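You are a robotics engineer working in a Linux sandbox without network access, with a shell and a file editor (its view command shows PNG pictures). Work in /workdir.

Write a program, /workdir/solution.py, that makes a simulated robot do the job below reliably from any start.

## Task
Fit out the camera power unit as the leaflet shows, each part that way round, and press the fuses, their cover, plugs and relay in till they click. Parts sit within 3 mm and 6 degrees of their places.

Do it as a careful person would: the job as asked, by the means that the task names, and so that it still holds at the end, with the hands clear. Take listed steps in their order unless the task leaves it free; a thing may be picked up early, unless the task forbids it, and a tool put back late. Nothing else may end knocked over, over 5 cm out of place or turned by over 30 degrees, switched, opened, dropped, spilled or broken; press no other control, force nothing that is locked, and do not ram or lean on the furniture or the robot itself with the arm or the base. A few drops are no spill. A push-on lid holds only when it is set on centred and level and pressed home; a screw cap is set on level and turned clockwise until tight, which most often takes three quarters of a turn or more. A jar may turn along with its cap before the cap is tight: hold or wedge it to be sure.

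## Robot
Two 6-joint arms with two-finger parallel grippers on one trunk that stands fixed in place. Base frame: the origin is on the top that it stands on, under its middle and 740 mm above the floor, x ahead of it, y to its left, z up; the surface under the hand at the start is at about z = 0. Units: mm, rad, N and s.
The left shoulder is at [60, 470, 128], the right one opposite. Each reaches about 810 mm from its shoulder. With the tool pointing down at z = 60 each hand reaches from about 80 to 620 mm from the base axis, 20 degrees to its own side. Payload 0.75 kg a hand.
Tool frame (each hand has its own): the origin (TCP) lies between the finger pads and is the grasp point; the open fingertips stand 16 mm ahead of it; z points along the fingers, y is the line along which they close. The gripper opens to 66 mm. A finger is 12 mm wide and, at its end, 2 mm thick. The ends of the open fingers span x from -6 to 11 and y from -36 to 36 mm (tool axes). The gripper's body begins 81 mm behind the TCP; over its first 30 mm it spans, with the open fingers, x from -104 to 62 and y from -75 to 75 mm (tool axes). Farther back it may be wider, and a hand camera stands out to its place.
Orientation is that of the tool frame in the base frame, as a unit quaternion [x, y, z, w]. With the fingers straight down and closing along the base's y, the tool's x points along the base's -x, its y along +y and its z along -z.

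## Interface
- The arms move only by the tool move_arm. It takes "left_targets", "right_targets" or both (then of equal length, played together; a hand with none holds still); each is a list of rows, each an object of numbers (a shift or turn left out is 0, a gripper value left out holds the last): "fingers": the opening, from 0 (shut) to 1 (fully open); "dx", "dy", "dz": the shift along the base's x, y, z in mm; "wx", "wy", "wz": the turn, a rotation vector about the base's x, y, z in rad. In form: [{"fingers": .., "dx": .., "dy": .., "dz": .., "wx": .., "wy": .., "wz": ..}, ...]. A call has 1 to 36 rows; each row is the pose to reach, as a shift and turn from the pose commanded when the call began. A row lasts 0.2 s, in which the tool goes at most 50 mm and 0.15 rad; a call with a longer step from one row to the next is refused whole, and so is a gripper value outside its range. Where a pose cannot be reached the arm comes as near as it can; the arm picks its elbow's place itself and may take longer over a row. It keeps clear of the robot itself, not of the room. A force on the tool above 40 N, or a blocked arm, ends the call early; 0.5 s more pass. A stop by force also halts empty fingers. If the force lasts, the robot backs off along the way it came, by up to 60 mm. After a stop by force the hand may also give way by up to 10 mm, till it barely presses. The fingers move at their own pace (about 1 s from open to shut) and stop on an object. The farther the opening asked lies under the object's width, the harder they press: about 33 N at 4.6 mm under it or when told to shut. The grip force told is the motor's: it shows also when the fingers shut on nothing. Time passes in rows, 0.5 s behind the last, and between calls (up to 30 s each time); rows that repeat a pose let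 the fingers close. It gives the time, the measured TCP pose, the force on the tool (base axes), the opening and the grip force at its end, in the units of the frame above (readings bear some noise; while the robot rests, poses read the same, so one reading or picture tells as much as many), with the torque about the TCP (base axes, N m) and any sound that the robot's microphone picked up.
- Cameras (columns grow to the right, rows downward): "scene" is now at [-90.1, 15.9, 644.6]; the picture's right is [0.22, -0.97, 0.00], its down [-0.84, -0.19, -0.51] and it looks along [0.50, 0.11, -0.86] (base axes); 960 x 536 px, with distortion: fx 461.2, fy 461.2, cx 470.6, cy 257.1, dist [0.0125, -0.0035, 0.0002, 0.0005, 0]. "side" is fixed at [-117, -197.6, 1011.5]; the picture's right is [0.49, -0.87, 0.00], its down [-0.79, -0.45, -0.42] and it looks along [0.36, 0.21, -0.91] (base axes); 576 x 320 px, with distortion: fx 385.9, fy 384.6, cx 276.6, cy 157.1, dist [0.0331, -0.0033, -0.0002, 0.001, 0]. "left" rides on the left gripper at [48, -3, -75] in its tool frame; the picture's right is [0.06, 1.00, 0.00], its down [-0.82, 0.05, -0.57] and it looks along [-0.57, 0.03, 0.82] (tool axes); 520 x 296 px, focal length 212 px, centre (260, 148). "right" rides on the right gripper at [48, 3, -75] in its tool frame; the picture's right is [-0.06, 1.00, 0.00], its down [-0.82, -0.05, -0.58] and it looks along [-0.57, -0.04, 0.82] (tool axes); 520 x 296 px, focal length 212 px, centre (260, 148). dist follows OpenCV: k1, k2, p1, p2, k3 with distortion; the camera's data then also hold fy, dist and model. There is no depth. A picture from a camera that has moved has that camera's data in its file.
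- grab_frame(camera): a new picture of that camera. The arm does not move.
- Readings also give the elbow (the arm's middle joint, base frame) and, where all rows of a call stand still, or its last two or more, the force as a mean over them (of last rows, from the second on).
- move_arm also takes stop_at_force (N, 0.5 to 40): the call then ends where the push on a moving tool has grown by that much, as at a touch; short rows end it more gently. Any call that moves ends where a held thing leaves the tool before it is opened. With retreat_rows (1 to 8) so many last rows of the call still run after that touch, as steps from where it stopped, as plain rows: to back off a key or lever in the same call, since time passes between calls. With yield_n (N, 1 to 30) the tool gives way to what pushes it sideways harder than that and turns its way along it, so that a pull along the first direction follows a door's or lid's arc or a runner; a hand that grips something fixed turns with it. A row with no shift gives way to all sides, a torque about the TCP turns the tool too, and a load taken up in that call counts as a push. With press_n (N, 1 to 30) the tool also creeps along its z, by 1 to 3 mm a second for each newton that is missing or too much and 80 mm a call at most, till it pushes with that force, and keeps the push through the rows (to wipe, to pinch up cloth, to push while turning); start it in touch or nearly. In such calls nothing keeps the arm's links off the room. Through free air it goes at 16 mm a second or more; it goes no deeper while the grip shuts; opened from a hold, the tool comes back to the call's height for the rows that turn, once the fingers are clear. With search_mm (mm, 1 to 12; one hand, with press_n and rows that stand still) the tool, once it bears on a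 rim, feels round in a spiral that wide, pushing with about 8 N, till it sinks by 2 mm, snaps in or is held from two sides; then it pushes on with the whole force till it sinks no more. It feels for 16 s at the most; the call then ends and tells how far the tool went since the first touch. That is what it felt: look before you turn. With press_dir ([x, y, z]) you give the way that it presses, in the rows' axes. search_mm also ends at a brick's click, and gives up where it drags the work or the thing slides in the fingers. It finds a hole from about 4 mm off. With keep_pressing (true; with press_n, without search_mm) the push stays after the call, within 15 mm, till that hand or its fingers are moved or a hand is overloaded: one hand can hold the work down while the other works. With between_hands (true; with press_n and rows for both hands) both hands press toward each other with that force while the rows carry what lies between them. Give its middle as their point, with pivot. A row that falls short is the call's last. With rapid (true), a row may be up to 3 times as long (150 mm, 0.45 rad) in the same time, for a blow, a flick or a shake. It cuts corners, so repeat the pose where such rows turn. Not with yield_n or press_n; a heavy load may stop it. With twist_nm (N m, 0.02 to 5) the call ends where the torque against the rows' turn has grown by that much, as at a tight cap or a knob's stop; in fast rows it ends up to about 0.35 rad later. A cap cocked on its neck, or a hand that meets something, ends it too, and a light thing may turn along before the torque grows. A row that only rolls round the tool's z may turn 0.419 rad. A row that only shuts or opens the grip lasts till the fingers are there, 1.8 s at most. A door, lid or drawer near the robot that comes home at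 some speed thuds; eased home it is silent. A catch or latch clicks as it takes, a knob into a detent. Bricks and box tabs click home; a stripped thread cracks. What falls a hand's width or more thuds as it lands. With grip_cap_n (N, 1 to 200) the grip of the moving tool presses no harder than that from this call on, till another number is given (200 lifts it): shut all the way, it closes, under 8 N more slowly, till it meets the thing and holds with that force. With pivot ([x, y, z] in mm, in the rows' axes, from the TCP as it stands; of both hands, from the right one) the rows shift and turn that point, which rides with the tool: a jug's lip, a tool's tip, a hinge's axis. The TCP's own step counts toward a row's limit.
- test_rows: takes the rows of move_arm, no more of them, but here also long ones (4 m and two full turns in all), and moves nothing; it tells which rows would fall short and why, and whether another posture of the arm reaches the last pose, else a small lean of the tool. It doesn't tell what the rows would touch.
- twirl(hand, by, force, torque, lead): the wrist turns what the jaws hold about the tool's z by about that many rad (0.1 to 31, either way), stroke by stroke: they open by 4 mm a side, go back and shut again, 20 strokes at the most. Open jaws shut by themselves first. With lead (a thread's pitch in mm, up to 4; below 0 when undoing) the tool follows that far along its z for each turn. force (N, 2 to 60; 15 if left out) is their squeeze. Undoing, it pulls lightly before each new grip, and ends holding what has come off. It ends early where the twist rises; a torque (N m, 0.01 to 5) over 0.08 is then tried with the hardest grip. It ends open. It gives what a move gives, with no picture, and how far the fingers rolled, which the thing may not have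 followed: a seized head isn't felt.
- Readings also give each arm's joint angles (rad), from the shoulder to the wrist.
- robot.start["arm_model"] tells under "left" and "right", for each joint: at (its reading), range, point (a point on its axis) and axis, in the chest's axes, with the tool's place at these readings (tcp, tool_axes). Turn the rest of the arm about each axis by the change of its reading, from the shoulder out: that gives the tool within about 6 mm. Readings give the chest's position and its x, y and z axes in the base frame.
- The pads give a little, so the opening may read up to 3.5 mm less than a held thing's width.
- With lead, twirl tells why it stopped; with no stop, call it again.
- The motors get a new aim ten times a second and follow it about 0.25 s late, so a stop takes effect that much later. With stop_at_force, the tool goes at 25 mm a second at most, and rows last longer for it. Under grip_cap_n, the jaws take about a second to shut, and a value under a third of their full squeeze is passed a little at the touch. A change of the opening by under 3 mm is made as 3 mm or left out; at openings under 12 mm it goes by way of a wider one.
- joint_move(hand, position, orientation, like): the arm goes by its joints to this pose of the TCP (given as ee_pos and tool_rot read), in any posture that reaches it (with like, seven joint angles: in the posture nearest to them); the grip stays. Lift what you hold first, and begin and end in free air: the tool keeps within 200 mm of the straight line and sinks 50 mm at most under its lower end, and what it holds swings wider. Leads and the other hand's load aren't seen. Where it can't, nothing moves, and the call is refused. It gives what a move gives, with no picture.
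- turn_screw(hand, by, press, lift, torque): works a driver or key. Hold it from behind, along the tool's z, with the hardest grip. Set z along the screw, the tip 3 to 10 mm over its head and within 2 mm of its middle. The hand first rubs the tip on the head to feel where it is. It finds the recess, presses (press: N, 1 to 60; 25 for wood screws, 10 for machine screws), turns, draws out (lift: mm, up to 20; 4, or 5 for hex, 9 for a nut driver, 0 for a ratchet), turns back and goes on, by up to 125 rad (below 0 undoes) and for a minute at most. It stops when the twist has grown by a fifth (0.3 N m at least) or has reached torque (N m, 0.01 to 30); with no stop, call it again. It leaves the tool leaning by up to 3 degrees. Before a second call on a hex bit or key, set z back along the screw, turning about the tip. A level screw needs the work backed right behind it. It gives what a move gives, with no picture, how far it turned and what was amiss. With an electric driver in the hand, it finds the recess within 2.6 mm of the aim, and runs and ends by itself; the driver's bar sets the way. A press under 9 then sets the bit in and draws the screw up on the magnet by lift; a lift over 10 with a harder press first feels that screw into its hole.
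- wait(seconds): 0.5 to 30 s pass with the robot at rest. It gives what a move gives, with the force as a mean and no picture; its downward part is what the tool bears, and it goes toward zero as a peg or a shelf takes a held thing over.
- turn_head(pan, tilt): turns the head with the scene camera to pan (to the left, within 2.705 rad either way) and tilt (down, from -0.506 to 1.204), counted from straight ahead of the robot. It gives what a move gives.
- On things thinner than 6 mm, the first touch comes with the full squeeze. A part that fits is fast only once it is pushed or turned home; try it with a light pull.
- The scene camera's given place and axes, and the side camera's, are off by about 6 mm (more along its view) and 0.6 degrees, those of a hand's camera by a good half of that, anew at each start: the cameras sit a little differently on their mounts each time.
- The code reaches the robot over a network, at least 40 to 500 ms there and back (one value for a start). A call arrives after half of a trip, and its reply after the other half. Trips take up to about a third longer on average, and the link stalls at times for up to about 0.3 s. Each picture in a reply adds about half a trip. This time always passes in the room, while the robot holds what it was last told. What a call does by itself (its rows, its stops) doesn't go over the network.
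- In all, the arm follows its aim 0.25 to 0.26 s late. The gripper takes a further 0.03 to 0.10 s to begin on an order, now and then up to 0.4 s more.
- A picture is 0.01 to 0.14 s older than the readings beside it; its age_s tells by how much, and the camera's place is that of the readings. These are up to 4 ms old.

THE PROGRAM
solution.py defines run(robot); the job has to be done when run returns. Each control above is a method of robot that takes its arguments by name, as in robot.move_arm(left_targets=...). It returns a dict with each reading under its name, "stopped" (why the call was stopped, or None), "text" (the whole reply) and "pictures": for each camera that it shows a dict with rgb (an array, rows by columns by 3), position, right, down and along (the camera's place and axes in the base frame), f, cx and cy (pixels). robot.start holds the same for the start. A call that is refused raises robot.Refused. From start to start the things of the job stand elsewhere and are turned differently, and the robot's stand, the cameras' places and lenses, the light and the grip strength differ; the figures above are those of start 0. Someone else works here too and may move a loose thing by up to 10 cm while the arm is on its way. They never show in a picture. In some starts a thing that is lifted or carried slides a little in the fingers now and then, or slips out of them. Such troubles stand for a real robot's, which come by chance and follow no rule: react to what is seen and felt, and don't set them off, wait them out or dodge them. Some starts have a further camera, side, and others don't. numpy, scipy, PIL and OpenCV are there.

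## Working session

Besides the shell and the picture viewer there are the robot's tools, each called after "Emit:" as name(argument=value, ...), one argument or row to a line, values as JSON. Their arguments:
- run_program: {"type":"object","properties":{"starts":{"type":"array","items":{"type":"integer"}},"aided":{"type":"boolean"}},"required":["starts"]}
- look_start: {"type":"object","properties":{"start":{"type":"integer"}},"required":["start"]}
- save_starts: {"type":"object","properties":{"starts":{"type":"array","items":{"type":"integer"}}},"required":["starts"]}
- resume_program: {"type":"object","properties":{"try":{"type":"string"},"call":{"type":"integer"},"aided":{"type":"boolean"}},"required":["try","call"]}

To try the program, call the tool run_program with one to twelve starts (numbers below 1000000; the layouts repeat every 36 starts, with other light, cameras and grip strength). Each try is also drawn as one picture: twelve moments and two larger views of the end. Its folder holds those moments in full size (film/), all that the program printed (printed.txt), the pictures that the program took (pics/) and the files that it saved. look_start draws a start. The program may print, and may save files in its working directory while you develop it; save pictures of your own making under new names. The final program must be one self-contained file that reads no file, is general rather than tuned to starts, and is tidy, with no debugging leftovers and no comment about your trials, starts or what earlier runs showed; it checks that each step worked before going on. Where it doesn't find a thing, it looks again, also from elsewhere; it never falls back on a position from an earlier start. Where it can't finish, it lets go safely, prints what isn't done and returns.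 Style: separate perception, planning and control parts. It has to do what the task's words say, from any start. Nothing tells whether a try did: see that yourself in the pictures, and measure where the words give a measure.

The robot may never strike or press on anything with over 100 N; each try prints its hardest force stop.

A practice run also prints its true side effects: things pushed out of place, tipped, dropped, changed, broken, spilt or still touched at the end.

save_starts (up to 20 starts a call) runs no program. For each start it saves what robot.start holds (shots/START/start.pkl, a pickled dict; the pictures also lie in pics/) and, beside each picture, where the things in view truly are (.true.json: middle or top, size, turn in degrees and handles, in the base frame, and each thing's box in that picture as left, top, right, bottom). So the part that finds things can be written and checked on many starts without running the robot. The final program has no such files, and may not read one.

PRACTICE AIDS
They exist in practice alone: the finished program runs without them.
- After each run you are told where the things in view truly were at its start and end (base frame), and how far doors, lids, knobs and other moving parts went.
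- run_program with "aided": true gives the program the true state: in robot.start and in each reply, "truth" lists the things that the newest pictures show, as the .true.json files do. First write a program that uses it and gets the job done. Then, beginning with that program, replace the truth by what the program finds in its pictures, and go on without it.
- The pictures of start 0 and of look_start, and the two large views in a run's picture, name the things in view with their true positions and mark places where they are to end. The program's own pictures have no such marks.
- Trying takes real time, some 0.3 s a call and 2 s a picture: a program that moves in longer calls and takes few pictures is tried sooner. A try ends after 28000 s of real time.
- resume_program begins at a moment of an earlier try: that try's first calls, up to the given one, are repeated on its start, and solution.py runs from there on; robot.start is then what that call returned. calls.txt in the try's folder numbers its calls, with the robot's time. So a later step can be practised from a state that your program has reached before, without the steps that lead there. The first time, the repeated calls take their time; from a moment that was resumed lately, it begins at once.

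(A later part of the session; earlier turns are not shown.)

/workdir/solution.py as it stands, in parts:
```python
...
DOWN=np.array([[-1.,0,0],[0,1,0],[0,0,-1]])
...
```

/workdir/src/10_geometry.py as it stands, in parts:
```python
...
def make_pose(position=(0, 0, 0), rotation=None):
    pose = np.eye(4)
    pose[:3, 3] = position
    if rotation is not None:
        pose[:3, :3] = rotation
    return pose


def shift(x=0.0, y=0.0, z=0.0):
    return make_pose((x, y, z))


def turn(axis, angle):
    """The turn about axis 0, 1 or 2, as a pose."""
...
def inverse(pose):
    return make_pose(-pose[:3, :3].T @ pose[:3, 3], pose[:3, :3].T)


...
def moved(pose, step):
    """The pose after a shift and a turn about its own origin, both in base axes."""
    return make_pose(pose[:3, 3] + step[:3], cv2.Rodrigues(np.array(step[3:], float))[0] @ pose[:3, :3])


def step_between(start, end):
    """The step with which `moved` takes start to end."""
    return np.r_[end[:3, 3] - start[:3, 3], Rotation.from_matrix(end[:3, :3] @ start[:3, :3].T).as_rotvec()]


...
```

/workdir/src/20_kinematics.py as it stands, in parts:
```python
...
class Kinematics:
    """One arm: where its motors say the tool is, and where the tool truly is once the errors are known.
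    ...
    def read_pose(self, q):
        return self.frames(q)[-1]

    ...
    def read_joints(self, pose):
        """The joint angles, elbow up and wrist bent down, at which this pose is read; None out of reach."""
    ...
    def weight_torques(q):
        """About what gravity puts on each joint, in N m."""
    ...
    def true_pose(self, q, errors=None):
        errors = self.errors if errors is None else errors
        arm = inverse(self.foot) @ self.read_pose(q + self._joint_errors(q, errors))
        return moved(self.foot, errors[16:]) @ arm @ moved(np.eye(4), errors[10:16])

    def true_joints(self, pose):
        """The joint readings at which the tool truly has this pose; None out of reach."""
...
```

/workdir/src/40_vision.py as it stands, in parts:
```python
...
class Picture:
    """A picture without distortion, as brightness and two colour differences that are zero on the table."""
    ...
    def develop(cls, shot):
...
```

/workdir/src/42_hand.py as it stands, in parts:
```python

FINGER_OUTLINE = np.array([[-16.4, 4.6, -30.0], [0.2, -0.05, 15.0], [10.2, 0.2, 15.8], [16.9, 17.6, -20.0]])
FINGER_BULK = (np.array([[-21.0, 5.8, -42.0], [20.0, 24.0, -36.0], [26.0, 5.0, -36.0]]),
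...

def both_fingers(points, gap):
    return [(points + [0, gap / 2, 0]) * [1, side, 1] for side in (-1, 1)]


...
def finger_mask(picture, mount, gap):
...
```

```bash
cd /workdir; python3 - <<'E'
import re
p='src/42_hand.py'; s=open(p).read()
a=s.index('FINGER_OUTLINE'); b=s.index('def both_fingers')
s=s[:a]+'''FINGER_OUTLINE = np.array([[-18.0, 4.6, -30.0], [-1.4, -0.05, 15.0], [8.6, 0.2, 15.8], [15.3, 17.6, -20.0]])
FINGER_BULK = (np.array([[-27.0, 7.0, -55.0], [18.0, 24.0, -36.0], [22.0, 5.0, -36.0], [20.0, 30.0, -55.0]]),
               np.array([[x, y, z] for x, z in ((23.0, -38.0), (30.0, -52.0), (-27.0, -55.0), (10.0, -70.0)) for y in (7, 36)]))


'''+s[b:]
open(p,'w').write(s)
E
cat > src/60_control.py <<'E'

# ======================================================================================
# Control
# ======================================================================================

FULL_GAP = 66.0


class Friction:
    """Each joint trails its command: it rests `sag` past it, less `play` in the way that it last moved."""

    DRIFT = np.array([0.001, 0.006, 0.004, 0.003, 0.003, 0.001])

    def __init__(self):
        self.state = np.c_[np.zeros(6), [0.003, 0.018, 0.009, 0.004, 0.0055, 0.004]]
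        self.doubt = np.array([np.diag([size, size / 2]) ** 2 for size in self.DRIFT])

    def sag(self, q):
        usual = np.array([0, -0.005, 0.006, 0, 0.001, 0]) + [0, 0.0032, 0, 0.022, 0.005, 0] * Kinematics.weight_torques(q)
        return usual + self.state[:, 0]

    def command(self, q, ways):
        return q - self.sag(q) + ways * self.state[:, 1]

    def forget(self, amount):
        self.doubt += np.array([np.diag([size, size / 3]) ** 2 for size in self.DRIFT * min(amount + 0.08, 1.5)])

    def learn(self, miss, ways):
        for joint in np.flatnonzero(ways):
            slope = np.array([1.0, -ways[joint]])
            gain = self.doubt[joint] @ slope / (slope @ self.doubt[joint] @ slope + 0.0005 ** 2)
            self.state[joint] += gain * np.clip(miss[joint], -0.03, 0.03)
            self.doubt[joint] -= np.outer(gain, slope @ self.doubt[joint])
        self.state[:, 1] = np.clip(self.state[:, 1], 0.001, 0.03)


class Arm:
    """Moves one arm along paths of joint readings, with the joints' friction made up for."""

    def __init__(self, robot, side):
        self.robot, self.side = robot, side
        self.kinematics, self.friction = Kinematics(side), Friction()
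        self.note(robot.start)
        self.aim = self.read_pose

    def note(self, reply):
        self.reply = reply
        self.read_pose = make_pose(reply[f"{self.side}_ee_pos"], Rotation.from_quat(reply[f"{self.side}_tool_rot"]).as_matrix())
        self.q = self.kinematics.read_joints(self.read_pose)
        self.gap = reply[f"{self.side}_finger_gap"]
        self.force = np.array(reply[f"{self.side}_wrist_force"])

    @property
    def pose(self):
        return self.kinematics.true_pose(self.q)

    def look(self):
        """A picture from the hand, placed where the camera truly is, and the joint readings that go with it."""
        picture = Picture.develop(self.robot.grab_frame(camera=self.side)["pictures"][self.side])
        q = self.kinematics.read_joints(picture.pose @ inverse(self.kinematics.read_mount))
        picture.pose = self.kinematics.true_pose(q) @ self.kinematics.mount
        picture.hidden = finger_mask(picture, self.kinematics.mount, self.gap)
        return q, picture

    def send(self, commands, gap=None, **options):
        """Plays joint commands as rows; False where the arm was stopped or fell short."""
        aims = [self.aim]
        for command in commands:
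            start, step = aims[-1], step_between(aims[-1], self.kinematics.read_pose(command))
            parts = int(max(np.linalg.norm(step[:3]) / 48, np.linalg.norm(step[3:]) / 0.145)) + 1
            aims += [moved(start, step * (part + 1) / parts) for part in range(parts)]
        aims, self.heard = aims[1:], ""
        while aims:
            rows = []
            while aims and len(rows) < 36 and np.linalg.norm((step := step_between(self.aim, aims[0]))[3:]) < 2.8:
                last = aims.pop(0)
                rows.append(dict(zip(("dx", "dy", "dz", "wx", "wy", "wz"), step.tolist())))
                if gap is not None:
                    rows[-1]["fingers"] = float(np.clip(gap / FULL_GAP, 0, 1))
            self.note(self.robot.move_arm(**{f"{self.side}_targets": rows}, **options))
            self.aim, self.heard = last, self.heard + self.reply["text"]
            if self.reply["stopped"] or "out of reach" in self.reply["text"]:
                trace("STOP", self.side, self.reply["stopped"], self.reply["text"][:300])  #dev
                self.aim = self.read_pose
                return False
        return True

    def follow(self, path, gap=None, free=True, **options):
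        """Goes through the joint readings, a row each, and comes to rest with the joints at ease."""
        anchor, ways, commands = self.q.copy(), np.zeros(6), []
        self.friction.forget(abs(path[-1] - self.q).max())
        for q in path:
            moving = abs(q - anchor) > 0.0004
            ways[moving], anchor[moving] = np.sign(q - anchor)[moving], q[moving]
            commands.append(self.friction.command(q, ways))
            if len(commands) == 1:
                commands.insert(0, self.friction.command(self.q, ways))
        done = self.send(commands + commands[-1:] * 2 + [self.friction.command(path[-1], 0)], gap, **options)
        if done and free:
            self.friction.learn(self.q - path[-1], ways)
        return done

    def line(self, end, speed=20.0):
        """The joint readings along a straight move that slows down toward its end; speed is per row."""
        start = self.pose
        step = step_between(start, end)
        rows = int(1.4 * max(np.linalg.norm(step[:3]) / speed, np.linalg.norm(step[3:]) * 300 / speed)) + 2
        return [self.kinematics.true_joints(moved(start, step * share)) for share in eased(rows)]

    def move(self, end, speed=20.0, **options):
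        return self.follow(self.line(end, speed), **options)

    def set_gap(self, gap, **options):
        return self.send([self.friction.command(self.q, 0)] * 2, gap, **options)


def eased(rows):
    return (1 - np.cos(np.linspace(0, np.pi, rows + 1)[1:])) / 2

E
cat > build.py <<'E'
import sys,glob,re
"""build.py [final | experiment-file]"""
mode=sys.argv[1] if len(sys.argv)>1 else 'dev'
text=''.join(open(f).read() for f in sorted(glob.glob('/workdir/src/[1-8]*.py')))
if mode=='final':
    text=''.join(l for l in text.splitlines(True) if not l.rstrip().endswith('#dev'))
else:
    text+=open('/workdir/dev/devtools.py').read()
    if mode!='dev': text+=open(mode).read()
open('/workdir/solution.py','w').write(text.rstrip()+'\n'); compile(text,'solution.py','exec'); print(len(text.splitlines()),'lines')
E
cat > dev/devtools.py <<'E'

import pickle,time,os
np.set_printoptions(precision=2,suppress=True,linewidth=200)
_T0=time.time(); _N=[0]
def trace(*a):
    with open('trace.txt','a') as f: print('%4d %4d'%(time.time()-_T0,time.process_time()),*[round(float(x),2) if isinstance(x,(float,np.floating)) else x for x in a],file=f)
def keep(name,picture=None,items=(),**more):
    _N[0]+=1; os.makedirs('keep',exist_ok=True); d=dict(more)
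    if picture is not None: d.update(colours=picture.colours.astype('f2'),focal=picture.focal,centre=picture.centre,pose=picture.pose,hidden=np.packbits(picture.hidden),items=list(items))
    pickle.dump(d,open('keep/%03d_%s.pkl'%(_N[0],name.replace(' ','_')),'wb')); return _N[0]
E
cat > dev/e5.py <<'E'

def run(robot):
    L,R=Arm(robot,'left'),Arm(robot,'right'); rng=np.random.default_rng(0)
    for a,g in((L,1),(R,-1)): a.move(shift(300,470*g,250)@DOWN,40)
    robot.turn_head(pan=0.1,tilt=0.98)
    pickle.dump(robot.grab_frame(camera='scene')['pictures']['scene'],open('scene.pkl','wb'))
    start=int(os.getcwd().split('start')[-1])
    if start%12>1: return
    base=[shift(300,150,80)@turn(2,-1)@DOWN, shift(297,150,60)@turn(2,np.pi/2)@turn(1,40*DEG)@DOWN][start%12]
    q=L.kinematics.true_joints(base); L.follow([L.q+(q-L.q)*t for t in eased(25)])
    e=lambda T:step_between(T,L.pose)*[1,1,1,57.3,57.3,57.3]
    trace('q',q,'arrive',e(base))
    for k in range(10):
        T=moved(base,rng.normal(0,1,6)*[1,1,1,.005,.005,.005]*(5 if k%3==0 else 1))
        for it in range(3):
            q=L.kinematics.true_joints(T); d=q-L.q; L.move(T); trace(k,it,e(T),'dq',(d*1e3).round(1),'err',((L.q-q)*1e3).round(1))
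        if k%3==1:
            for j in range(2):
                T=shift(0,0,-6)@T; L.move(T,3); trace('  down',e(T))
            L.note(robot.wait(seconds=4)); trace('  wait',e(T))
    trace(L.friction.state.T*1e3)
E
python3 build.py dev/e5.py
```

```text
728 lines
```

Emit:
run_program(
  starts=[0,1,2,3,4,5,6,7,8,9,10,11],
  aided=true,
)

```text
start 0: the program ran to its end; ended at 102 s after 44 calls; force stops 0; side effects: none; picture: runs/008_start0/film.png
truly, at the start (base frame, mm): supply module middle [58.0, 185.0, 17.0], turned -68.0 degrees; backup battery middle [425.0, 315.0, 26.0], turned 66.0 degrees; purple fuse middle [262.0, -303.0, 3.0], turned 141.0 degrees; pink fuse middle [158.0, -50.0, 3.0], turned -170.0 degrees; orange fuse middle [231.0, -50.0, 3.0], turned -62.0 degrees; red fuse middle [393.0, -111.0, 3.0], turned -25.0 degrees; output plug middle [449.0, 132.0, 6.0], turned 156.0 degrees; output plug middle [346.0, -159.0, 6.0], turned -103.0 degrees; output plug middle [451.0, 37.0, 6.0], turned -66.0 degrees; output plug middle [437.0, -194.0, 6.0], turned -71.0 degrees; blue relay middle [167.0, 27.0, 14.0], turned 30.0 degrees; fuse cover middle [216.0, 313.0, 14.0], turned -138.0 degrees; fuse stand middle [278.0, -145.0, 8.0], turned -90.0 degrees; power unit chassis middle [313.0, 100.0, 11.0], turned -90.0 degrees; leaflet middle [594.0, 185.0, 133.0], turned -85.0 degrees; sensor board middle [296.0, -376.0, 23.0], turned -90.0 degrees
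truly, at the end (base frame, mm): supply module middle [58.0, 185.0, 17.0], turned -68.0 degrees; backup battery middle [425.0, 315.0, 26.0], turned 66.0 degrees; purple fuse middle [262.0, -303.0, 3.0], turned 141.0 degrees; pink fuse middle [158.0, -50.0, 3.0], turned -170.0 degrees; orange fuse middle [231.0, -50.0, 3.0], turned -62.0 degrees; red fuse middle [393.0, -111.0, 3.0], turned -25.0 degrees; output plug middle [449.0, 132.0, 6.0], turned 156.0 degrees; output plug middle [346.0, -159.0, 6.0], turned -103.0 degrees; output plug middle [451.0, 37.0, 6.0], turned -66.0 degrees; output plug middle [437.0, -194.0, 6.0], turned -71.0 degrees; blue relay middle [167.0, 27.0, 14.0], turned 30.0 degrees; fuse cover middle [216.0, 313.0, 14.0], turned -138.0 degrees; power unit chassis middle [313.0, 100.0, 11.0], turned -90.0 degrees; power board middle [296.0, -464.0, 21.0], turned -90.0 degrees; diode ring middle [380.0, -464.0, 19.0], turned -90.0 degrees; sensor board middle [296.0, -376.0, 23.0], turned -90.0 degrees

start 1: the program ran to its end; ended at 104 s after 44 calls; force stops 0; side effects: none; picture: runs/008_start1/film.png
truly, at the start (base frame, mm): supply module middle [250.0, 389.0, 17.0], turned 155.0 degrees; backup battery middle [125.0, 2.0, 26.0], turned 4.0 degrees; purple fuse middle [481.0, -242.0, 3.0], turned 131.0 degrees; pink fuse middle [249.0, -210.0, 6.0], turned -84.0 degrees; orange fuse middle [361.0, -206.0, 6.0], turned 1.0 degrees; red fuse middle [424.0, -159.0, 3.0], turned -32.0 degrees; output plug middle [182.0, -187.0, 6.0], turned -123.0 degrees; output plug middle [99.0, -121.0, 6.0], turned -77.0 degrees; output plug middle [163.0, -130.0, 6.0], turned -87.0 degrees; output plug middle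 [524.0, -204.0, 6.0], turned 21.0 degrees; blue relay middle [503.0, 165.0, 14.0], turned 145.0 degrees; fuse cover middle [419.0, 331.0, 14.0], turned -70.0 degrees; power unit chassis middle [313.0, 100.0, 11.0], turned -90.0 degrees; fuse stand middle [302.0, -126.0, 8.0], turned -91.0 degrees; sealing ring middle [380.0, -376.0, 18.0], turned -90.0 degrees; sensor board middle [296.0, -376.0, 23.0], turned -90.0 degrees
truly, at the end (base frame, mm): supply module middle [250.0, 389.0, 17.0], turned 155.0 degrees; backup battery middle [125.0, 2.0, 26.0], turned 4.0 degrees; purple fuse middle [481.0, -242.0, 3.0], turned 131.0 degrees; pink fuse middle [249.0, -210.0, 6.0], turned -84.0 degrees; orange fuse middle [361.0, -206.0, 6.0], turned 1.0 degrees; red fuse middle [424.0, -159.0, 3.0], turned -32.0 degrees; output plug middle [182.0, -187.0, 6.0], turned -123.0 degrees; output plug middle [99.0, -121.0, 6.0], turned -77.0 degrees; output plug middle [163.0, -130.0, 6.0], turned -87.0 degrees; output plug middle [524.0, -204.0, 6.0], turned 21.0 degrees; blue relay middle [503.0, 165.0, 14.0], turned 145.0 degrees; fuse cover middle [419.0, 331.0, 14.0], turned -70.0 degrees; power unit chassis middle [313.0, 100.0, 11.0], turned -90.0 degrees; power board middle [296.0, -464.0, 21.0], turned -90.0 degrees; diode ring middle [380.0, -464.0, 19.0], turned -90.0 degrees; sensor board middle [296.0, -376.0, 23.0], turned -90.0 degrees

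start 2: the program ran to its end; ended at 8 s after 4 calls; force stops 0; side effects: none; picture: runs/008_start2/film.png
truly, at the start (base frame, mm): supply module middle [238.0, 414.0, 17.0], turned 153.0 degrees; backup battery middle [360.0, 402.0, 26.0], turned -67.0 degrees; purple fuse middle [340.0, -56.0, 6.0], turned 20.0 degrees; pink fuse middle [316.0, -184.0, 3.0], turned 64.0 degrees; orange fuse middle [374.0, 32.0, 3.0], turned -1.0 degrees; red fuse middle [139.0, 158.0, 3.0], turned 98.0 degrees; output plug middle [83.0, -70.0, 6.0], turned 88.0 degrees; output plug middle [70.0, 78.0, 6.0], turned 108.0 degrees; output plug middle [116.0, 258.0, 6.0], turned 17.0 degrees; output plug middle [75.0, 143.0, 6.0], turned -1.0 degrees; blue relay middle [378.0, -122.0, 14.0], turned 174.0 degrees; fuse cover middle [515.0, 535.0, 14.0], turned 142.0 degrees; diode ring middle [380.0, -364.0, 19.0], turned -90.0 degrees; power board middle [296.0, -364.0, 21.0], turned -90.0 degrees; ribbed parts board middle [338.0, -320.0, 8.0], turned -90.0 degrees; tail cap middle [403.0, -655.0, 39.0], turned -78.0 degrees
truly, at the end (base frame, mm): supply module middle [238.0, 414.0, 17.0], turned 153.0 degrees; backup battery middle [360.0, 402.0, 26.0], turned -67.0 degrees; purple fuse middle [340.0, -56.0, 6.0], turned 20.0 degrees; pink fuse middle [316.0, -184.0, 3.0], turned 64.0 degrees; orange fuse middle [374.0, 32.0, 3.0], turned -1.0 degrees; red fuse middle [139.0, 158.0, 3.0], turned 98.0 degrees; output plug middle [83.0, -70.0, 6.0], turned 88.0 degrees; output plug middle [70.0, 78.0, 6.0], turned 108.0 degrees; output plug middle [116.0, 258.0, 6.0], turned 17.0 degrees; output plug middle [75.0, 143.0, 6.0], turned -1.0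 degrees; blue relay middle [378.0, -122.0, 14.0], turned 174.0 degrees; fuse cover middle [515.0, 535.0, 14.0], turned 142.0 degrees; power board middle [296.0, -364.0, 21.0], turned -90.0 degrees; diode ring middle [380.0, -364.0, 19.0], turned -90.0 degrees; ribbed parts board middle [338.0, -320.0, 8.0], turned -90.0 degrees; sensor board middle [296.0, -276.0, 23.0], turned -90.0 degrees

start 3: the program ran to its end; ended at 9 s after 4 calls; force stops 0; side effects: none; picture: runs/008_start3/film.png
truly, at the start (base frame, mm): supply module middle [82.0, 257.0, 17.0], turned 82.0 degrees; backup battery middle [358.0, 322.0, 26.0], turned -169.0 degrees; purple fuse middle [172.0, -57.0, 3.0], turned 153.0 degrees; pink fuse middle [455.0, -65.0, 3.0], turned 19.0 degrees; orange fuse middle [381.0, -78.0, 3.0], turned 49.0 degrees; red fuse middle [183.0, -131.0, 3.0], turned 74.0 degrees; output plug middle [146.0, -182.0, 6.0], turned 43.0 degrees; output plug middle [473.0, -109.0, 6.0], turned -3.0 degrees; output plug middle [524.0, -217.0, 6.0], turned -114.0 degrees; output plug middle [485.0, 172.0, 6.0], turned 3.0 degrees; blue relay middle [382.0, -135.0, 14.0], turned 104.0 degrees; fuse cover middle [335.0, 417.0, 14.0], turned -11.0 degrees; fuse stand middle [278.0, -145.0, 8.0], turned -90.0 degrees; leaflet middle [617.0, 177.0, 133.0], turned -91.0 degrees; power unit chassis middle [313.0, 100.0, 11.0], turned -90.0 degrees; sealing ring middle [380.0, -376.0, 18.0], turned -90.0 degrees
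truly, at the end (base frame, mm): supply module middle [82.0, 257.0, 17.0], turned 82.0 degrees; backup battery middle [358.0, 322.0, 26.0], turned -169.0 degrees; purple fuse middle [172.0, -57.0, 3.0], turned 153.0 degrees; pink fuse middle [455.0, -65.0, 3.0], turned 19.0 degrees; orange fuse middle [381.0, -78.0, 3.0], turned 49.0 degrees; red fuse middle [183.0, -131.0, 3.0], turned 74.0 degrees; output plug middle [146.0, -182.0, 6.0], turned 43.0 degrees; output plug middle [473.0, -109.0, 6.0], turned -3.0 degrees; output plug middle [524.0, -217.0, 6.0], turned -114.0 degrees; output plug middle [485.0, 172.0, 6.0], turned 3.0 degrees; blue relay middle [382.0, -135.0, 14.0], turned 104.0 degrees; fuse cover middle [335.0, 417.0, 14.0], turned -11.0 degrees; power board middle [296.0, -464.0, 21.0], turned -90.0 degrees; diode ring middle [380.0, -464.0, 19.0], turned -90.0 degrees; sensor board middle [296.0, -376.0, 23.0], turned -90.0 degrees; ribbed parts board middle [338.0, -420.0, 8.0], turned -90.0 degrees

start 4: the program ran to its end; ended at 10 s after 4 calls; force stops 0; side effects: none; picture: runs/008_start4/film.png
truly, at the start (base frame, mm): supply module middle [267.0, 350.0, 17.0], turned 27.0 degrees; backup battery middle [55.0, 124.0, 26.0], turned 117.0 degrees; purple fuse middle [339.0, -102.0, 3.0], turned -79.0 degrees; pink fuse middle [427.0, 155.0, 3.0], turned -83.0 degrees; orange fuse middle [397.0, 76.0, 3.0], turned 127.0 degrees; red fuse middle [134.0, -180.0, 3.0], turned 135.0 degrees; output plug middle [443.0, 36.0, 6.0], turned -140.0 degrees; output plug middle [352.0, -204.0, 6.0], turned 83.0 degrees; output plug middle [88.0, 34.0, 6.0], turned -93.0 degrees; output plug middle [143.0, -244.0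, 6.0], turned 93.0 degrees; blue relay middle [459.0, -114.0, 14.0], turned -27.0 degrees; fuse cover middle [408.0, 355.0, 14.0], turned -133.0 degrees; fuse stand middle [228.0, -95.0, 8.0], turned -90.0 degrees; power unit chassis middle [263.0, 150.0, 11.0], turned -90.0 degrees; leaflet middle [577.0, 146.0, 133.0], turned -90.0 degrees; sealing ring middle [330.0, -326.0, 18.0], turned -90.0 degrees
truly, at the end (base frame, mm): supply module middle [267.0, 350.0, 17.0], turned 27.0 degrees; backup battery middle [55.0, 124.0, 26.0], turned 117.0 degrees; purple fuse middle [339.0, -102.0, 3.0], turned -79.0 degrees; pink fuse middle [427.0, 155.0, 3.0], turned -83.0 degrees; orange fuse middle [397.0, 76.0, 3.0], turned 127.0 degrees; red fuse middle [134.0, -180.0, 3.0], turned 135.0 degrees; output plug middle [443.0, 36.0, 6.0], turned -140.0 degrees; output plug middle [352.0, -204.0, 6.0], turned 83.0 degrees; output plug middle [88.0, 34.0, 6.0], turned -93.0 degrees; output plug middle [143.0, -244.0, 6.0], turned 93.0 degrees; blue relay middle [459.0, -114.0, 14.0], turned -27.0 degrees; fuse cover middle [408.0, 355.0, 14.0], turned -133.0 degrees; diode ring middle [330.0, -414.0, 19.0], turned -90.0 degrees; power board middle [246.0, -414.0, 21.0], turned -90.0 degrees; ribbed parts board middle [288.0, -370.0, 8.0], turned -90.0 degrees; sealing ring middle [330.0, -326.0, 18.0], turned -90.0 degrees

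start 5: the program ran to its end; ended at 7 s after 4 calls; force stops 0; side effects: none; picture: runs/008_start5/film.png
truly, at the start (base frame, mm): supply module middle [69.0, 294.0, 17.0], turned 138.0 degrees; backup battery middle [303.0, 410.0, 26.0], turned -122.0 degrees; purple fuse middle [298.0, 21.0, 9.0], turned -48.0 degrees; pink fuse middle [286.0, -111.0, 9.0], turned -175.0 degrees; orange fuse middle [101.0, 15.0, 3.0], turned 167.0 degrees; red fuse middle [450.0, -33.0, 3.0], turned -8.0 degrees; output plug middle [453.0, 380.0, 6.0], turned 34.0 degrees; output plug middle [159.0, 253.0, 6.0], turned 24.0 degrees; output plug middle [60.0, -78.0, 6.0], turned 65.0 degrees; output plug middle [425.0, 10.0, 6.0], turned 171.0 degrees; blue relay middle [470.0, 87.0, 14.0], turned 113.0 degrees; fuse cover middle [386.0, 535.0, 14.0], turned -89.0 degrees; diode ring middle [380.0, -364.0, 19.0], turned -90.0 degrees; power board middle [296.0, -364.0, 21.0], turned -90.0 degrees; ribbed parts board middle [338.0, -320.0, 8.0], turned -90.0 degrees; tail cap middle [403.0, -655.0, 39.0], turned -78.0 degrees
truly, at the end (base frame, mm): supply module middle [69.0, 294.0, 17.0], turned 138.0 degrees; backup battery middle [303.0, 410.0, 26.0], turned -122.0 degrees; purple fuse middle [298.0, 21.0, 9.0], turned -48.0 degrees; pink fuse middle [286.0, -111.0, 9.0], turned -175.0 degrees; orange fuse middle [101.0, 15.0, 3.0], turned 167.0 degrees; red fuse middle [450.0, -33.0, 3.0], turned -8.0 degrees; output plug middle [453.0, 380.0, 6.0], turned 34.0 degrees; output plug middle [159.0, 253.0, 6.0], turned 24.0 degrees; output plug middle [60.0, -78.0, 6.0], turned 65.0 degrees; output plug middle [425.0, 10.0, 6.0], turned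 171.0 degrees; blue relay middle [470.0, 87.0, 14.0], turned 113.0 degrees; fuse cover middle [386.0, 535.0, 14.0], turned -89.0 degrees; power board middle [296.0, -364.0, 21.0], turned -90.0 degrees; diode ring middle [380.0, -364.0, 19.0], turned -90.0 degrees; ribbed parts board middle [338.0, -320.0, 8.0], turned -90.0 degrees; sensor board middle [296.0, -276.0, 23.0], turned -90.0 degrees

start 6: the program ran to its end; ended at 9 s after 4 calls; force stops 0; side effects: none; picture: runs/008_start6/film.png
truly, at the start (base frame, mm): supply module middle [250.0, 323.0, 17.0], turned -51.0 degrees; backup battery middle [351.0, 295.0, 26.0], turned -85.0 degrees; purple fuse middle [82.0, -142.0, 3.0], turned -5.0 degrees; pink fuse middle [448.0, -43.0, 3.0], turned 28.0 degrees; orange fuse middle [463.0, -154.0, 3.0], turned 14.0 degrees; red fuse middle [413.0, -151.0, 3.0], turned 40.0 degrees; output plug middle [474.0, 49.0, 6.0], turned -15.0 degrees; output plug middle [371.0, -111.0, 6.0], turned 44.0 degrees; output plug middle [92.0, -246.0, 6.0], turned -101.0 degrees; output plug middle [174.0, -246.0, 6.0], turned 36.0 degrees; blue relay middle [100.0, 43.0, 14.0], turned 130.0 degrees; fuse cover middle [433.0, 457.0, 14.0], turned 14.0 degrees; fuse stand middle [278.0, -145.0, 8.0], turned -90.0 degrees; power unit chassis middle [313.0, 100.0, 11.0], turned -90.0 degrees; sealing ring middle [380.0, -376.0, 18.0], turned -90.0 degrees; sensor board middle [296.0, -376.0, 23.0], turned -90.0 degrees
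truly, at the end (base frame, mm): supply module middle [250.0, 323.0, 17.0], turned -51.0 degrees; backup battery middle [351.0, 295.0, 26.0], turned -85.0 degrees; purple fuse middle [82.0, -142.0, 3.0], turned -5.0 degrees; pink fuse middle [448.0, -43.0, 3.0], turned 28.0 degrees; orange fuse middle [463.0, -154.0, 3.0], turned 14.0 degrees; red fuse middle [413.0, -151.0, 3.0], turned 40.0 degrees; output plug middle [474.0, 49.0, 6.0], turned -15.0 degrees; output plug middle [371.0, -111.0, 6.0], turned 44.0 degrees; output plug middle [92.0, -246.0, 6.0], turned -101.0 degrees; output plug middle [174.0, -246.0, 6.0], turned 36.0 degrees; blue relay middle [100.0, 43.0, 14.0], turned 130.0 degrees; fuse cover middle [433.0, 457.0, 14.0], turned 14.0 degrees; power board middle [296.0, -464.0, 21.0], turned -90.0 degrees; diode ring middle [380.0, -464.0, 19.0], turned -90.0 degrees; sensor board middle [296.0, -376.0, 23.0], turned -90.0 degrees; ribbed parts board middle [338.0, -420.0, 8.0], turned -90.0 degrees

start 7: the program ran to its end; ended at 10 s after 4 calls; force stops 0; side effects: none; picture: runs/008_start7/film.png
truly, at the start (base frame, mm): supply module middle [120.0, 273.0, 17.0], turned -107.0 degrees; backup battery middle [418.0, 314.0, 26.0], turned 23.0 degrees; purple fuse middle [318.0, -47.0, 3.0], turned -178.0 degrees; pink fuse middle [367.0, -101.0, 3.0], turned 95.0 degrees; orange fuse middle [191.0, -191.0, 3.0], turned 163.0 degrees; red fuse middle [192.0, -317.0, 3.0], turned -138.0 degrees; output plug middle [419.0, -73.0, 6.0], turned 25.0 degrees; output plug middle [371.0, -62.0, 6.0], turned -26.0 degrees; output plug middle [127.0, -70.0, 6.0], turned 47.0 degrees; output plug middle [265.0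, -96.0, 12.0], turned 70.0 degrees; blue relay middle [132.0, -234.0, 14.0], turned -174.0 degrees; fuse cover middle [311.0, 426.0, 14.0], turned -41.0 degrees; power unit chassis middle [313.0, 100.0, 11.0], turned -90.0 degrees; fuse stand middle [258.0, -150.0, 8.0], turned -88.0 degrees; sensor board middle [296.0, -376.0, 23.0], turned -90.0 degrees; sealing ring middle [380.0, -376.0, 18.0], turned -90.0 degrees
truly, at the end (base frame, mm): supply module middle [120.0, 273.0, 17.0], turned -107.0 degrees; backup battery middle [418.0, 314.0, 26.0], turned 23.0 degrees; purple fuse middle [318.0, -47.0, 3.0], turned -178.0 degrees; pink fuse middle [367.0, -101.0, 3.0], turned 95.0 degrees; orange fuse middle [191.0, -191.0, 3.0], turned 163.0 degrees; red fuse middle [192.0, -317.0, 3.0], turned -138.0 degrees; output plug middle [419.0, -73.0, 6.0], turned 25.0 degrees; output plug middle [371.0, -62.0, 6.0], turned -26.0 degrees; output plug middle [127.0, -70.0, 6.0], turned 47.0 degrees; output plug middle [265.0, -96.0, 12.0], turned 70.0 degrees; blue relay middle [132.0, -234.0, 14.0], turned -174.0 degrees; fuse cover middle [311.0, 426.0, 14.0], turned -41.0 degrees; power board middle [296.0, -464.0, 21.0], turned -90.0 degrees; diode ring middle [380.0, -464.0, 19.0], turned -90.0 degrees; sensor board middle [296.0, -376.0, 23.0], turned -90.0 degrees; ribbed parts board middle [338.0, -420.0, 8.0], turned -90.0 degrees

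start 8: the program ran to its end; ended at 9 s after 4 calls; force stops 0; side effects: none; picture: runs/008_start8/film.png
truly, at the start (base frame, mm): supply module middle [174.0, 308.0, 17.0], turned 161.0 degrees; backup battery middle [255.0, 427.0, 26.0], turned -123.0 degrees; purple fuse middle [138.0, -20.0, 3.0], turned 97.0 degrees; pink fuse middle [305.0, -275.0, 3.0], turned -3.0 degrees; orange fuse middle [375.0, -215.0, 3.0], turned -73.0 degrees; red fuse middle [175.0, 37.0, 3.0], turned 43.0 degrees; output plug middle [188.0, -216.0, 6.0], turned -170.0 degrees; output plug middle [447.0, -66.0, 6.0], turned 94.0 degrees; output plug middle [455.0, -122.0, 6.0], turned -26.0 degrees; output plug middle [495.0, 87.0, 6.0], turned 19.0 degrees; blue relay middle [371.0, -296.0, 14.0], turned 68.0 degrees; fuse cover middle [478.0, 260.0, 14.0], turned 99.0 degrees; fuse stand middle [278.0, -145.0, 8.0], turned -90.0 degrees; sealing ring middle [380.0, -376.0, 18.0], turned -90.0 degrees; sensor board middle [296.0, -376.0, 23.0], turned -90.0 degrees; power unit chassis middle [313.0, 100.0, 11.0], turned -90.0 degrees
truly, at the end (base frame, mm): supply module middle [174.0, 308.0, 17.0], turned 161.0 degrees; backup battery middle [255.0, 427.0, 26.0], turned -123.0 degrees; purple fuse middle [138.0, -20.0, 3.0], turned 97.0 degrees; pink fuse middle [305.0, -275.0, 3.0], turned -3.0 degrees; orange fuse middle [375.0, -215.0, 3.0], turned -73.0 degrees; red fuse middle [175.0, 37.0, 3.0], turned 43.0 degrees; output plug middle [188.0, -216.0, 6.0], turned -170.0 degrees; output plug middle [447.0, -66.0, 6.0], turned 94.0 degrees; output plug middle [455.0, -122.0, 6.0], turned -26.0 degrees; output plug middle [495.0,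 87.0, 6.0], turned 19.0 degrees; blue relay middle [371.0, -296.0, 14.0], turned 68.0 degrees; fuse cover middle [478.0, 260.0, 14.0], turned 99.0 degrees; power board middle [296.0, -464.0, 21.0], turned -90.0 degrees; diode ring middle [380.0, -464.0, 19.0], turned -90.0 degrees; sensor board middle [296.0, -376.0, 23.0], turned -90.0 degrees; ribbed parts board middle [338.0, -420.0, 8.0], turned -90.0 degrees

start 9: the program ran to its end; ended at 11 s after 4 calls; force stops 0; side effects: none; picture: runs/008_start9/film.png
truly, at the start (base frame, mm): supply module middle [132.0, 272.0, 17.0], turned -74.0 degrees; backup battery middle [378.0, 333.0, 26.0], turned -180.0 degrees; purple fuse middle [373.0, -152.0, 3.0], turned -23.0 degrees; pink fuse middle [156.0, -173.0, 3.0], turned -95.0 degrees; orange fuse middle [490.0, -10.0, 3.0], turned 116.0 degrees; red fuse middle [135.0, -241.0, 3.0], turned 64.0 degrees; output plug middle [100.0, -82.0, 6.0], turned 68.0 degrees; output plug middle [116.0, -168.0, 6.0], turned 129.0 degrees; output plug middle [418.0, -96.0, 6.0], turned 22.0 degrees; output plug middle [370.0, -64.0, 6.0], turned 119.0 degrees; blue relay middle [340.0, -300.0, 14.0], turned 82.0 degrees; fuse cover middle [474.0, 144.0, 14.0], turned 71.0 degrees; power unit chassis middle [313.0, 100.0, 11.0], turned -90.0 degrees; fuse stand middle [278.0, -145.0, 8.0], turned -90.0 degrees; leaflet middle [631.0, 93.0, 133.0], turned -89.0 degrees; sensor board middle [296.0, -376.0, 23.0], turned -90.0 degrees
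truly, at the end (base frame, mm): supply module middle [132.0, 272.0, 17.0], turned -74.0 degrees; backup battery middle [378.0, 333.0, 26.0], turned -180.0 degrees; purple fuse middle [373.0, -152.0, 3.0], turned -23.0 degrees; pink fuse middle [156.0, -173.0, 3.0], turned -95.0 degrees; orange fuse middle [490.0, -10.0, 3.0], turned 116.0 degrees; red fuse middle [135.0, -241.0, 3.0], turned 64.0 degrees; output plug middle [100.0, -82.0, 6.0], turned 68.0 degrees; output plug middle [116.0, -168.0, 6.0], turned 129.0 degrees; output plug middle [418.0, -96.0, 6.0], turned 22.0 degrees; output plug middle [370.0, -64.0, 6.0], turned 119.0 degrees; blue relay middle [340.0, -300.0, 14.0], turned 82.0 degrees; fuse cover middle [474.0, 144.0, 14.0], turned 71.0 degrees; power board middle [296.0, -464.0, 21.0], turned -90.0 degrees; diode ring middle [380.0, -464.0, 19.0], turned -90.0 degrees; sensor board middle [296.0, -376.0, 23.0], turned -90.0 degrees; ribbed parts board middle [338.0, -420.0, 8.0], turned -90.0 degrees

start 10: the program ran to its end; ended at 11 s after 4 calls; force stops 0; side effects: none; picture: runs/008_start10/film.png
truly, at the start (base frame, mm): supply module middle [451.0, 348.0, 17.0], turned -28.0 degrees; backup battery middle [310.0, 335.0, 26.0], turned 116.0 degrees; purple fuse middle [382.0, -112.0, 3.0], turned 133.0 degrees; pink fuse middle [172.0, 77.0, 3.0], turned -143.0 degrees; orange fuse middle [500.0, 70.0, 3.0], turned 73.0 degrees; red fuse middle [96.0, -127.0, 3.0], turned 5.0 degrees; output plug middle [392.0, -65.0, 6.0], turned -136.0 degrees; output plug middle [109.0, 75.0, 6.0], turned 72.0 degrees; output plug middle [363.0, -237.0, 6.0], turned -9.0 degrees; output plug middle [83.0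, -25.0, 6.0], turned 89.0 degrees; blue relay middle [477.0, 17.0, 14.0], turned 135.0 degrees; fuse cover middle [480.0, 197.0, 14.0], turned -104.0 degrees; power unit chassis middle [313.0, 100.0, 11.0], turned -90.0 degrees; fuse stand middle [278.0, -145.0, 8.0], turned -90.0 degrees; leaflet middle [637.0, 100.0, 133.0], turned -90.0 degrees; sensor board middle [296.0, -376.0, 23.0], turned -90.0 degrees
truly, at the end (base frame, mm): supply module middle [451.0, 348.0, 17.0], turned -28.0 degrees; backup battery middle [310.0, 335.0, 26.0], turned 116.0 degrees; purple fuse middle [382.0, -112.0, 3.0], turned 133.0 degrees; pink fuse middle [172.0, 77.0, 3.0], turned -143.0 degrees; orange fuse middle [500.0, 70.0, 3.0], turned 73.0 degrees; red fuse middle [96.0, -127.0, 3.0], turned 5.0 degrees; output plug middle [392.0, -65.0, 6.0], turned -136.0 degrees; output plug middle [109.0, 75.0, 6.0], turned 72.0 degrees; output plug middle [363.0, -237.0, 6.0], turned -9.0 degrees; output plug middle [83.0, -25.0, 6.0], turned 89.0 degrees; blue relay middle [477.0, 17.0, 14.0], turned 135.0 degrees; fuse cover middle [480.0, 197.0, 14.0], turned -104.0 degrees; power board middle [296.0, -464.0, 21.0], turned -90.0 degrees; diode ring middle [380.0, -464.0, 19.0], turned -90.0 degrees; sensor board middle [296.0, -376.0, 23.0], turned -90.0 degrees; ribbed parts board middle [338.0, -420.0, 8.0], turned -90.0 degrees

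start 11: the program ran to its end; ended at 10 s after 4 calls; force stops 0; side effects: none; picture: runs/008_start11/film.png
truly, at the start (base frame, mm): supply module middle [233.0, 350.0, 17.0], turned -120.0 degrees; backup battery middle [134.0, 157.0, 26.0], turned -129.0 degrees; purple fuse middle [87.0, 21.0, 3.0], turned 41.0 degrees; pink fuse middle [472.0, -4.0, 3.0], turned 114.0 degrees; orange fuse middle [277.0, -186.0, 9.0], turned -155.0 degrees; red fuse middle [399.0, -217.0, 3.0], turned -33.0 degrees; output plug middle [168.0, 7.0, 6.0], turned -111.0 degrees; output plug middle [74.0, -129.0, 6.0], turned 19.0 degrees; output plug middle [175.0, -96.0, 6.0], turned -123.0 degrees; output plug middle [444.0, -59.0, 6.0], turned 20.0 degrees; blue relay middle [278.0, -282.0, 14.0], turned -146.0 degrees; fuse cover middle [540.0, 360.0, 14.0], turned 163.0 degrees; fuse stand middle [278.0, -145.0, 8.0], turned -90.0 degrees; power unit chassis middle [313.0, 100.0, 11.0], turned -90.0 degrees; leaflet middle [613.0, 93.0, 133.0], turned -92.0 degrees; sealing ring middle [380.0, -376.0, 18.0], turned -90.0 degrees
truly, at the end (base frame, mm): supply module middle [233.0, 350.0, 17.0], turned -120.0 degrees; backup battery middle [134.0, 157.0, 26.0], turned -129.0 degrees; purple fuse middle [87.0, 21.0, 3.0], turned 41.0 degrees; pink fuse middle [472.0, -4.0, 3.0], turned 114.0 degrees; orange fuse middle [277.0, -186.0, 9.0], turned -155.0 degrees; red fuse middle [399.0, -217.0, 3.0], turned -33.0 degrees; output plug middle [168.0, 7.0, 6.0], turned -111.0 degrees; output plug middle [74.0, -129.0, 6.0], turned 19.0 degrees; output plug middle [175.0, -96.0, 6.0], turned -123.0 degrees; output plug middle [444.0, -59.0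, 6.0], turned 20.0 degrees; blue relay middle [278.0, -282.0, 14.0], turned -146.0 degrees; fuse cover middle [540.0, 360.0, 14.0], turned 163.0 degrees; power board middle [296.0, -464.0, 21.0], turned -90.0 degrees; diode ring middle [380.0, -464.0, 19.0], turned -90.0 degrees; sensor board middle [296.0, -376.0, 23.0], turned -90.0 degrees; ribbed parts board middle [338.0, -420.0, 8.0], turned -90.0 degrees
```

```bash
cd /workdir; cut -c11- runs/008_start0/trace.txt | sed 's/  */ /g' | head -42; cut -c11- runs/008_start1/trace.txt | sed 's/  */ /g' | cut -d']' -f1 | awk 'NR%1==0' | head -30; tail -2 runs/008_start0/trace.txt; tail -2 runs/008_start1/trace.txt
```

```text
q [ 0.93 0.23 1.78 0. 1.14 -0.07] arrive [-2.85 3.06 -0.5 -0.12 0.15 -0.5 ]
0 0 [ 0.42 -1.07 0.54 0.01 0.24 -0.09] dq [ 6.4 6.5 -23. -17.2 10.9 31.4] err [-0.9 4.1 -8. 3.6 6.5 -4. ]
0 1 [-2.68 3.13 -2.7 0.38 0.43 -0.19] dq [ 0.9 -4.1 8. -3.6 -6.5 4. ] err [-0.3 -2.7 13.8 2.3 -1.4 -4.7]
0 2 [ 0.42 -0.68 0.34 -0. -0.02 0.06] dq [ 0.3 2.7 -13.8 -2.3 1.4 4.7] err [ 0.3 1.8 -3.9 -0.3 1.9 1.5]
1 0 [-1.94 0.81 -0.79 0.23 0.07 0.05] dq [-10.9 0.3 15.1 15.3 -16.4 -27.1] err [ 3.4 -1.9 5.7 -1.7 0.2 5.1]
1 1 [ 2.07 0.52 0.83 -0.18 0.03 -0.05] dq [-3.4 1.9 -5.7 1.7 -0.2 -5.1] err [-6.1 0.1 -3.2 2.6 1. -8. ]
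1 2 [ 0.17 1.31 -1.39 -0.02 0.08 0.05] dq [ 6.1 -0.1 3.2 -2.6 -1. 8. ] err [-3. -0.5 5.9 1.5 -4.8 -2.7]
 down [-0.53 0.2 1.7 -0.03 -0.18 0.05]
 down [-0.33 -0.81 0.95 0.04 0.18 0.05]
 wait [-0.03 -1.1 1.86 0.04 0.18 0.05]
2 0 [ 1.37 -1.63 0.97 -0.13 -0.1 0.06] dq [ 9. -20. -5.9 -3.9 25.9 8.1] err [-0.3 3.3 -8.3 -0. 2.2 0.6]
2 1 [-0.02 0.27 -0.25 0.03 -0.05 0.06] dq [ 0.3 -3.3 8.3 0. -2.2 -0.6] err [ 0.1 -0.4 1.5 -1.1 -1.3 1.6]
2 2 [-0.43 0.17 -0.25 -0.02 0.1 0.06] dq [-0.1 0.4 -1.5 1.1 1.3 -1.6] err [-0.2 -0.3 1.4 1.9 -0.3 -0.1]
3 0 [ 0.2 0.99 -1.8 0.36 0.04 0.18] dq [ 0.1 7.6 -13.9 -38.5 27.8 25.5] err [-0.3 3.8 1.2 -3.4 0.5 4.3]
3 1 [ 0.8 -1.63 -0.07 -0.32 -0.24 -0.19] dq [ 0.3 -3.8 -1.2 3.4 -0.5 -4.3] err [ 0.9 1.1 -1.4 -0.2 -6.8 -2. ]
3 2 [-0. 0.58 1.53 -0.17 -0.2 -0.08] dq [-0.9 -1.1 1.4 0.2 6.8 2. ] err [-0.3 -6.1 3.4 -1.2 -1.7 -1.2]
4 0 [-0.44 0.57 -1.86 0.09 0.18 0. ] dq [ -7. 2.8 1.4 38.9 -22.6 -29.5] err [-0.7 2.3 3.4 1.7 -2.6 -1.4]
4 1 [-0.54 0.47 0.26 -0.07 0.13 0. ] dq [ 0.7 -2.3 -3.4 -1.7 2.6 1.4] err [-0.9 -2.1 2.2 2.8 0.4 -2. ]
4 2 [-0.04 0.67 -0.75 0.14 0.02 -0.1 ] dq [ 0.9 2.1 -2.2 -2.8 -0.4 2. ] err [-0.4 0.6 1.8 -1.2 -0.3 -1.5]
 down [ 0.56 -0.94 1.94 -0.02 -0.02 0.26]
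 down [-0.13 -0.36 0.19 -0.12 0.04 -0.15]
 wait [-0.53 0.14 -0.11 -0.01 -0.02 -0.15]
5 0 [-1.45 -0.63 -0.03 -0.07 -0.02 -0.04] dq [ 4.2 -14.8 -25.1 -1.8 48.2 8.4] err [ 3.6 -1.8 2.7 0.5 -2.2 2.8]
5 1 [-0.05 0.88 -0.24 0.14 0.12 -0.04] dq [-3.6 1.8 -2.7 -0.5 2.2 -2.8] err [-1.4 0.1 0.8 0.3 2.4 -2.1]
5 2 [ 0.66 -0.43 -0.43 -0.03 -0.18 -0.19] dq [ 1.4 -0.1 -0.8 -0.3 -2.4 2.1] err [ 0.4 1.5 -0.6 -2.4 -3.1 -1.9]
6 0 [-0.52 0.51 -0.41 -0.08 -0.02 0.1 ] dq [ 27.9 -3.7 -10.2 -47.7 27.1 86.5] err [ 0.1 -2.4 4.9 0.5 -3.8 1.8]
6 1 [ 0.78 0.32 -0.01 0.03 -0.07 -0.05] dq [-0.1 2.4 -4.9 -0.5 3.8 -1.8] err [-1.4 0.4 -0.4 -1.4 -0.3 -1.7]
6 2 [ 0.48 0.42 -0.01 0.12 -0.13 0.21] dq [ 1.4 -0.4 0.4 1.4 0.3 1.7] err [-0.1 0.2 -0.2 -3.3 0.7 4.8]
7 0 [-0.19 0.9 0.34 0.14 0.29 -0.09] dq [-38.2 3.5 7.3 61.6 -22.1 -94.9] err [-2.2 0.1 -1.3 2.7 6.3 -4.8]
7 1 [ 1.02 -0.61 0.36 -0.18 -0.32 -0.08] dq [ 2.2 -0.1 1.3 -2.7 -6.3 4.8] err [ 0.1 -0.7 -0.2 -2.7 -4.9 -0.2]
7 2 [-0.69 -0.21 -0.87 0.09 0.19 -0.09] dq [-0.1 0.7 0.2 2.7 4.9 0.2] err [ 0.8 2.4 -0.3 1.8 1.2 -1.4]
 down [-0.18 0.28 1.82 -0.07 -0.11 -0.08]
 down [ 0.33 -0.73 -0.53 0.04 0.09 0.12]
 wait [ 0.83 -1.13 -0.62 -0.17 -0.05 0.12]
8 0 [ 0.87 0.45 -1.04 0.06 -0.15 0.13] dq [ 0.3 -25.6 -8.9 -4.7 29.7 -6. ] err [-1. 1.5 1.6 -3.1 -3.9 2.6]
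8 1 [-0.14 -1.55 0.27 -0.19 0.11 0.13] dq [ 1. -1.5 -1.6 3.1 3.9 -2.6] err [ 0.9 2.2 -4.2 3.9 0.6 1.6]
8 2 [ 0.26 -0.34 0.77 0.02 0. -0.02] dq [-0.9 -2.2 4.2 -3.9 -0.6 -1.6] err [ 0.1 0.4 -3.4 -0.2 3.2 -0.2]
9 0 [ 0.17 0.16 -0.44 -0.06 -0.04 0.19] dq [ 34.7 -18.1 23. -41.4 -3.3 32.8] err [-0.6 -0.2 1.9 -0.1 -2.9 2.9]
9 1 [-0.84 0.06 0.06 0.16 0.11 -0.16] dq [ 0.6 0.2 -1.9 0.1 2.9 -2.9] err [ 1.7 0.2 -0.6 -0. 3.6 -1.2]
9 2 [ 0.07 0.36 -0.14 0. 0.06 -0.16] dq [-1.7 -0.2 0.6 0. -3.6 1.2] err [-1.1 -0.3 0.9 0.9 -0.1 -4.3]
[[ -7.59 -15.11 2.09 16.19 4.7 -15.19]
16.86 6.24 1.59 2.68 3.09]]
q [0.68 0.1 2.25 1.07 0.61 1.4 
0 0 [-1.71 1.25 -3.9 2. 0.85 1.1 
0 1 [0.3 3.98 1.85 0.79 0.77 1.37
0 2 [-1.22 0.76 -2.39 0.96 1.64 1.83
1 0 [-0.01 0.5 -0.33 0.29 1.58 1.87
1 1 [-0.12 1.81 -0.54 0.11 1.82 2.04
1 2 [ 0.88 0. 0.58 -0.07 1.17 1.68
 down [-0.54 0.11 -0.8 0.37 1.4 1.59
 down [0.64 1.03 0.04 0.12 1.11 1.95
 wait [0.64 0.83 0.45 0.12 1.11 1.96
2 0 [-0.91 -0.96 0.31 -0.04 1.1 1.19
2 1 [-0.11 -0.04 -1.31 -0.04 0.61 0.34
2 2 [-0.31 -1.05 0.42 -0.12 0.33 0.27
3 0 [-0.33 0.72 -0.68 -0.06 0.69 0.45
3 1 [ 0.08 -0.99 2.16 -0.31 -0.24 -0. 
3 2 [ 0.18 0.71 -1.08 0.28 0.51 0.43
4 0 [ 1.38 -1.25 1.74 -0.32 -0.21 0.39
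4 1 [-0.52 1.15 -0.69 0.38 0.02 0.05
4 2 [ 0.58 -0.25 0.83 -0.14 0.02 0.05
 down [ 0.05 -0.14 0.46 -0.24 0.09 0.45
 down [-1.07 0.97 -1.64 0.28 0.14 0.09
 wait [-0.17 0.37 -0.73 0.13 0.08 -0.06
5 0 [-1.02 0.04 -2.29 0.19 0.68 0.22
5 1 [-0.2 0.44 -0.57 0.19 0.05 -0.07
5 2 [ 0.8 -0.86 2.07 -0.33 -0.26 0.04
6 0 [-0.1 -0.51 -0.24 0.45 0.32 -0.33
6 1 [-0.1 -0.1 -0.03 0.16 0.04 0.11
6 2 [-0.91 -0. -0.24 -0.02 0.22 0.13
7 0 [ 1.05 0.57 0.32 -0.31 -0.26 0.31
7 1 [-0.06 -0.13 0.12 -0.24 0.28 0.11
  72    0 [[ -7.59 -15.11   2.09  16.19   4.7  -15.19]
 [  1.68  16.86   6.24   1.59   2.68   3.09]]
  74    0 [[ 12.93 -36.09  -2.93 -75.26 -13.21  94.4 ]
 [  2.77  14.4    6.8    5.33   2.7   17.34]]
```

```bash
cd /workdir; head -12 runs/008_start1/calls.txt | cut -c1-260; cat > dev/e6.py <<'E'

def run(robot):
    L=Arm(robot,'left'); rng=np.random.default_rng(0); k=L.kinematics; log=[]
    L.move(shift(300,300,200)@DOWN,40)
    base=shift(297,150,80)@turn(2,np.pi/2)@turn(1,40*DEG)@DOWN
    L.note(robot.joint_move(hand='left',position=base[:3,3].tolist(),orientation=Rotation.from_matrix(base[:3,:3]).as_quat().tolist())); L.aim=base
    q0=k.read_joints(base)
    def go(kind,seq):
        L.send([q0+np.asarray(d)*1e-3 for d in seq]); log.append((kind,np.array(seq),(L.q-q0)*1e3,L.reply['left_joint angles'],L.reply['clock'],L.force,L.reply['left_ft_torque'],L.read_pose))
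    W=np.array([3,18,9,4,5.5,4]); S=np.array([1,2,1.5,1,1,1]); go('start',[np.zeros(6)])
    for i in list(range(1,21))+list(range(19,-21,-1)): go('ramp',[S*i])
    for j in range(5): go('hold',[S*-20]*5)
    for rep in range(4):
        for s in(1,-1): go('big',[S*20*s*(2*t-1) for t in eased(8)]+[S*20*s]*2)
    for rep in range(3):
        for s in(1,-1): go('jump',[S*20*s]*3)
    for rep in range(8):
        c=rng.normal(0,1,6)*4*(rep>2)
        go('dither',[c+W*a for a in(1.6,1.6,-1.45,-1.45,1.3,1.3,-1.2,-1.2,1.1,1.1,-1,-1,.9,.9,-.8,-.8,.6,-.4,0)])
    pickle.dump((q0,log),open('log.pkl','wb'))
E
python3 build.py dev/e6.py
```

```text
1 4.4 s move_arm
2 8.1 s move_arm
3 9.4 s turn_head
4 9.6 s grab_frame
5 16.3 s move_arm
6 18.4 s move_arm
7 20.4 s move_arm
8 22.3 s move_arm
9 24.4 s move_arm
10 26.3 s move_arm
11 28.4 s move_arm
12 31.1 s move_arm
727 lines
```

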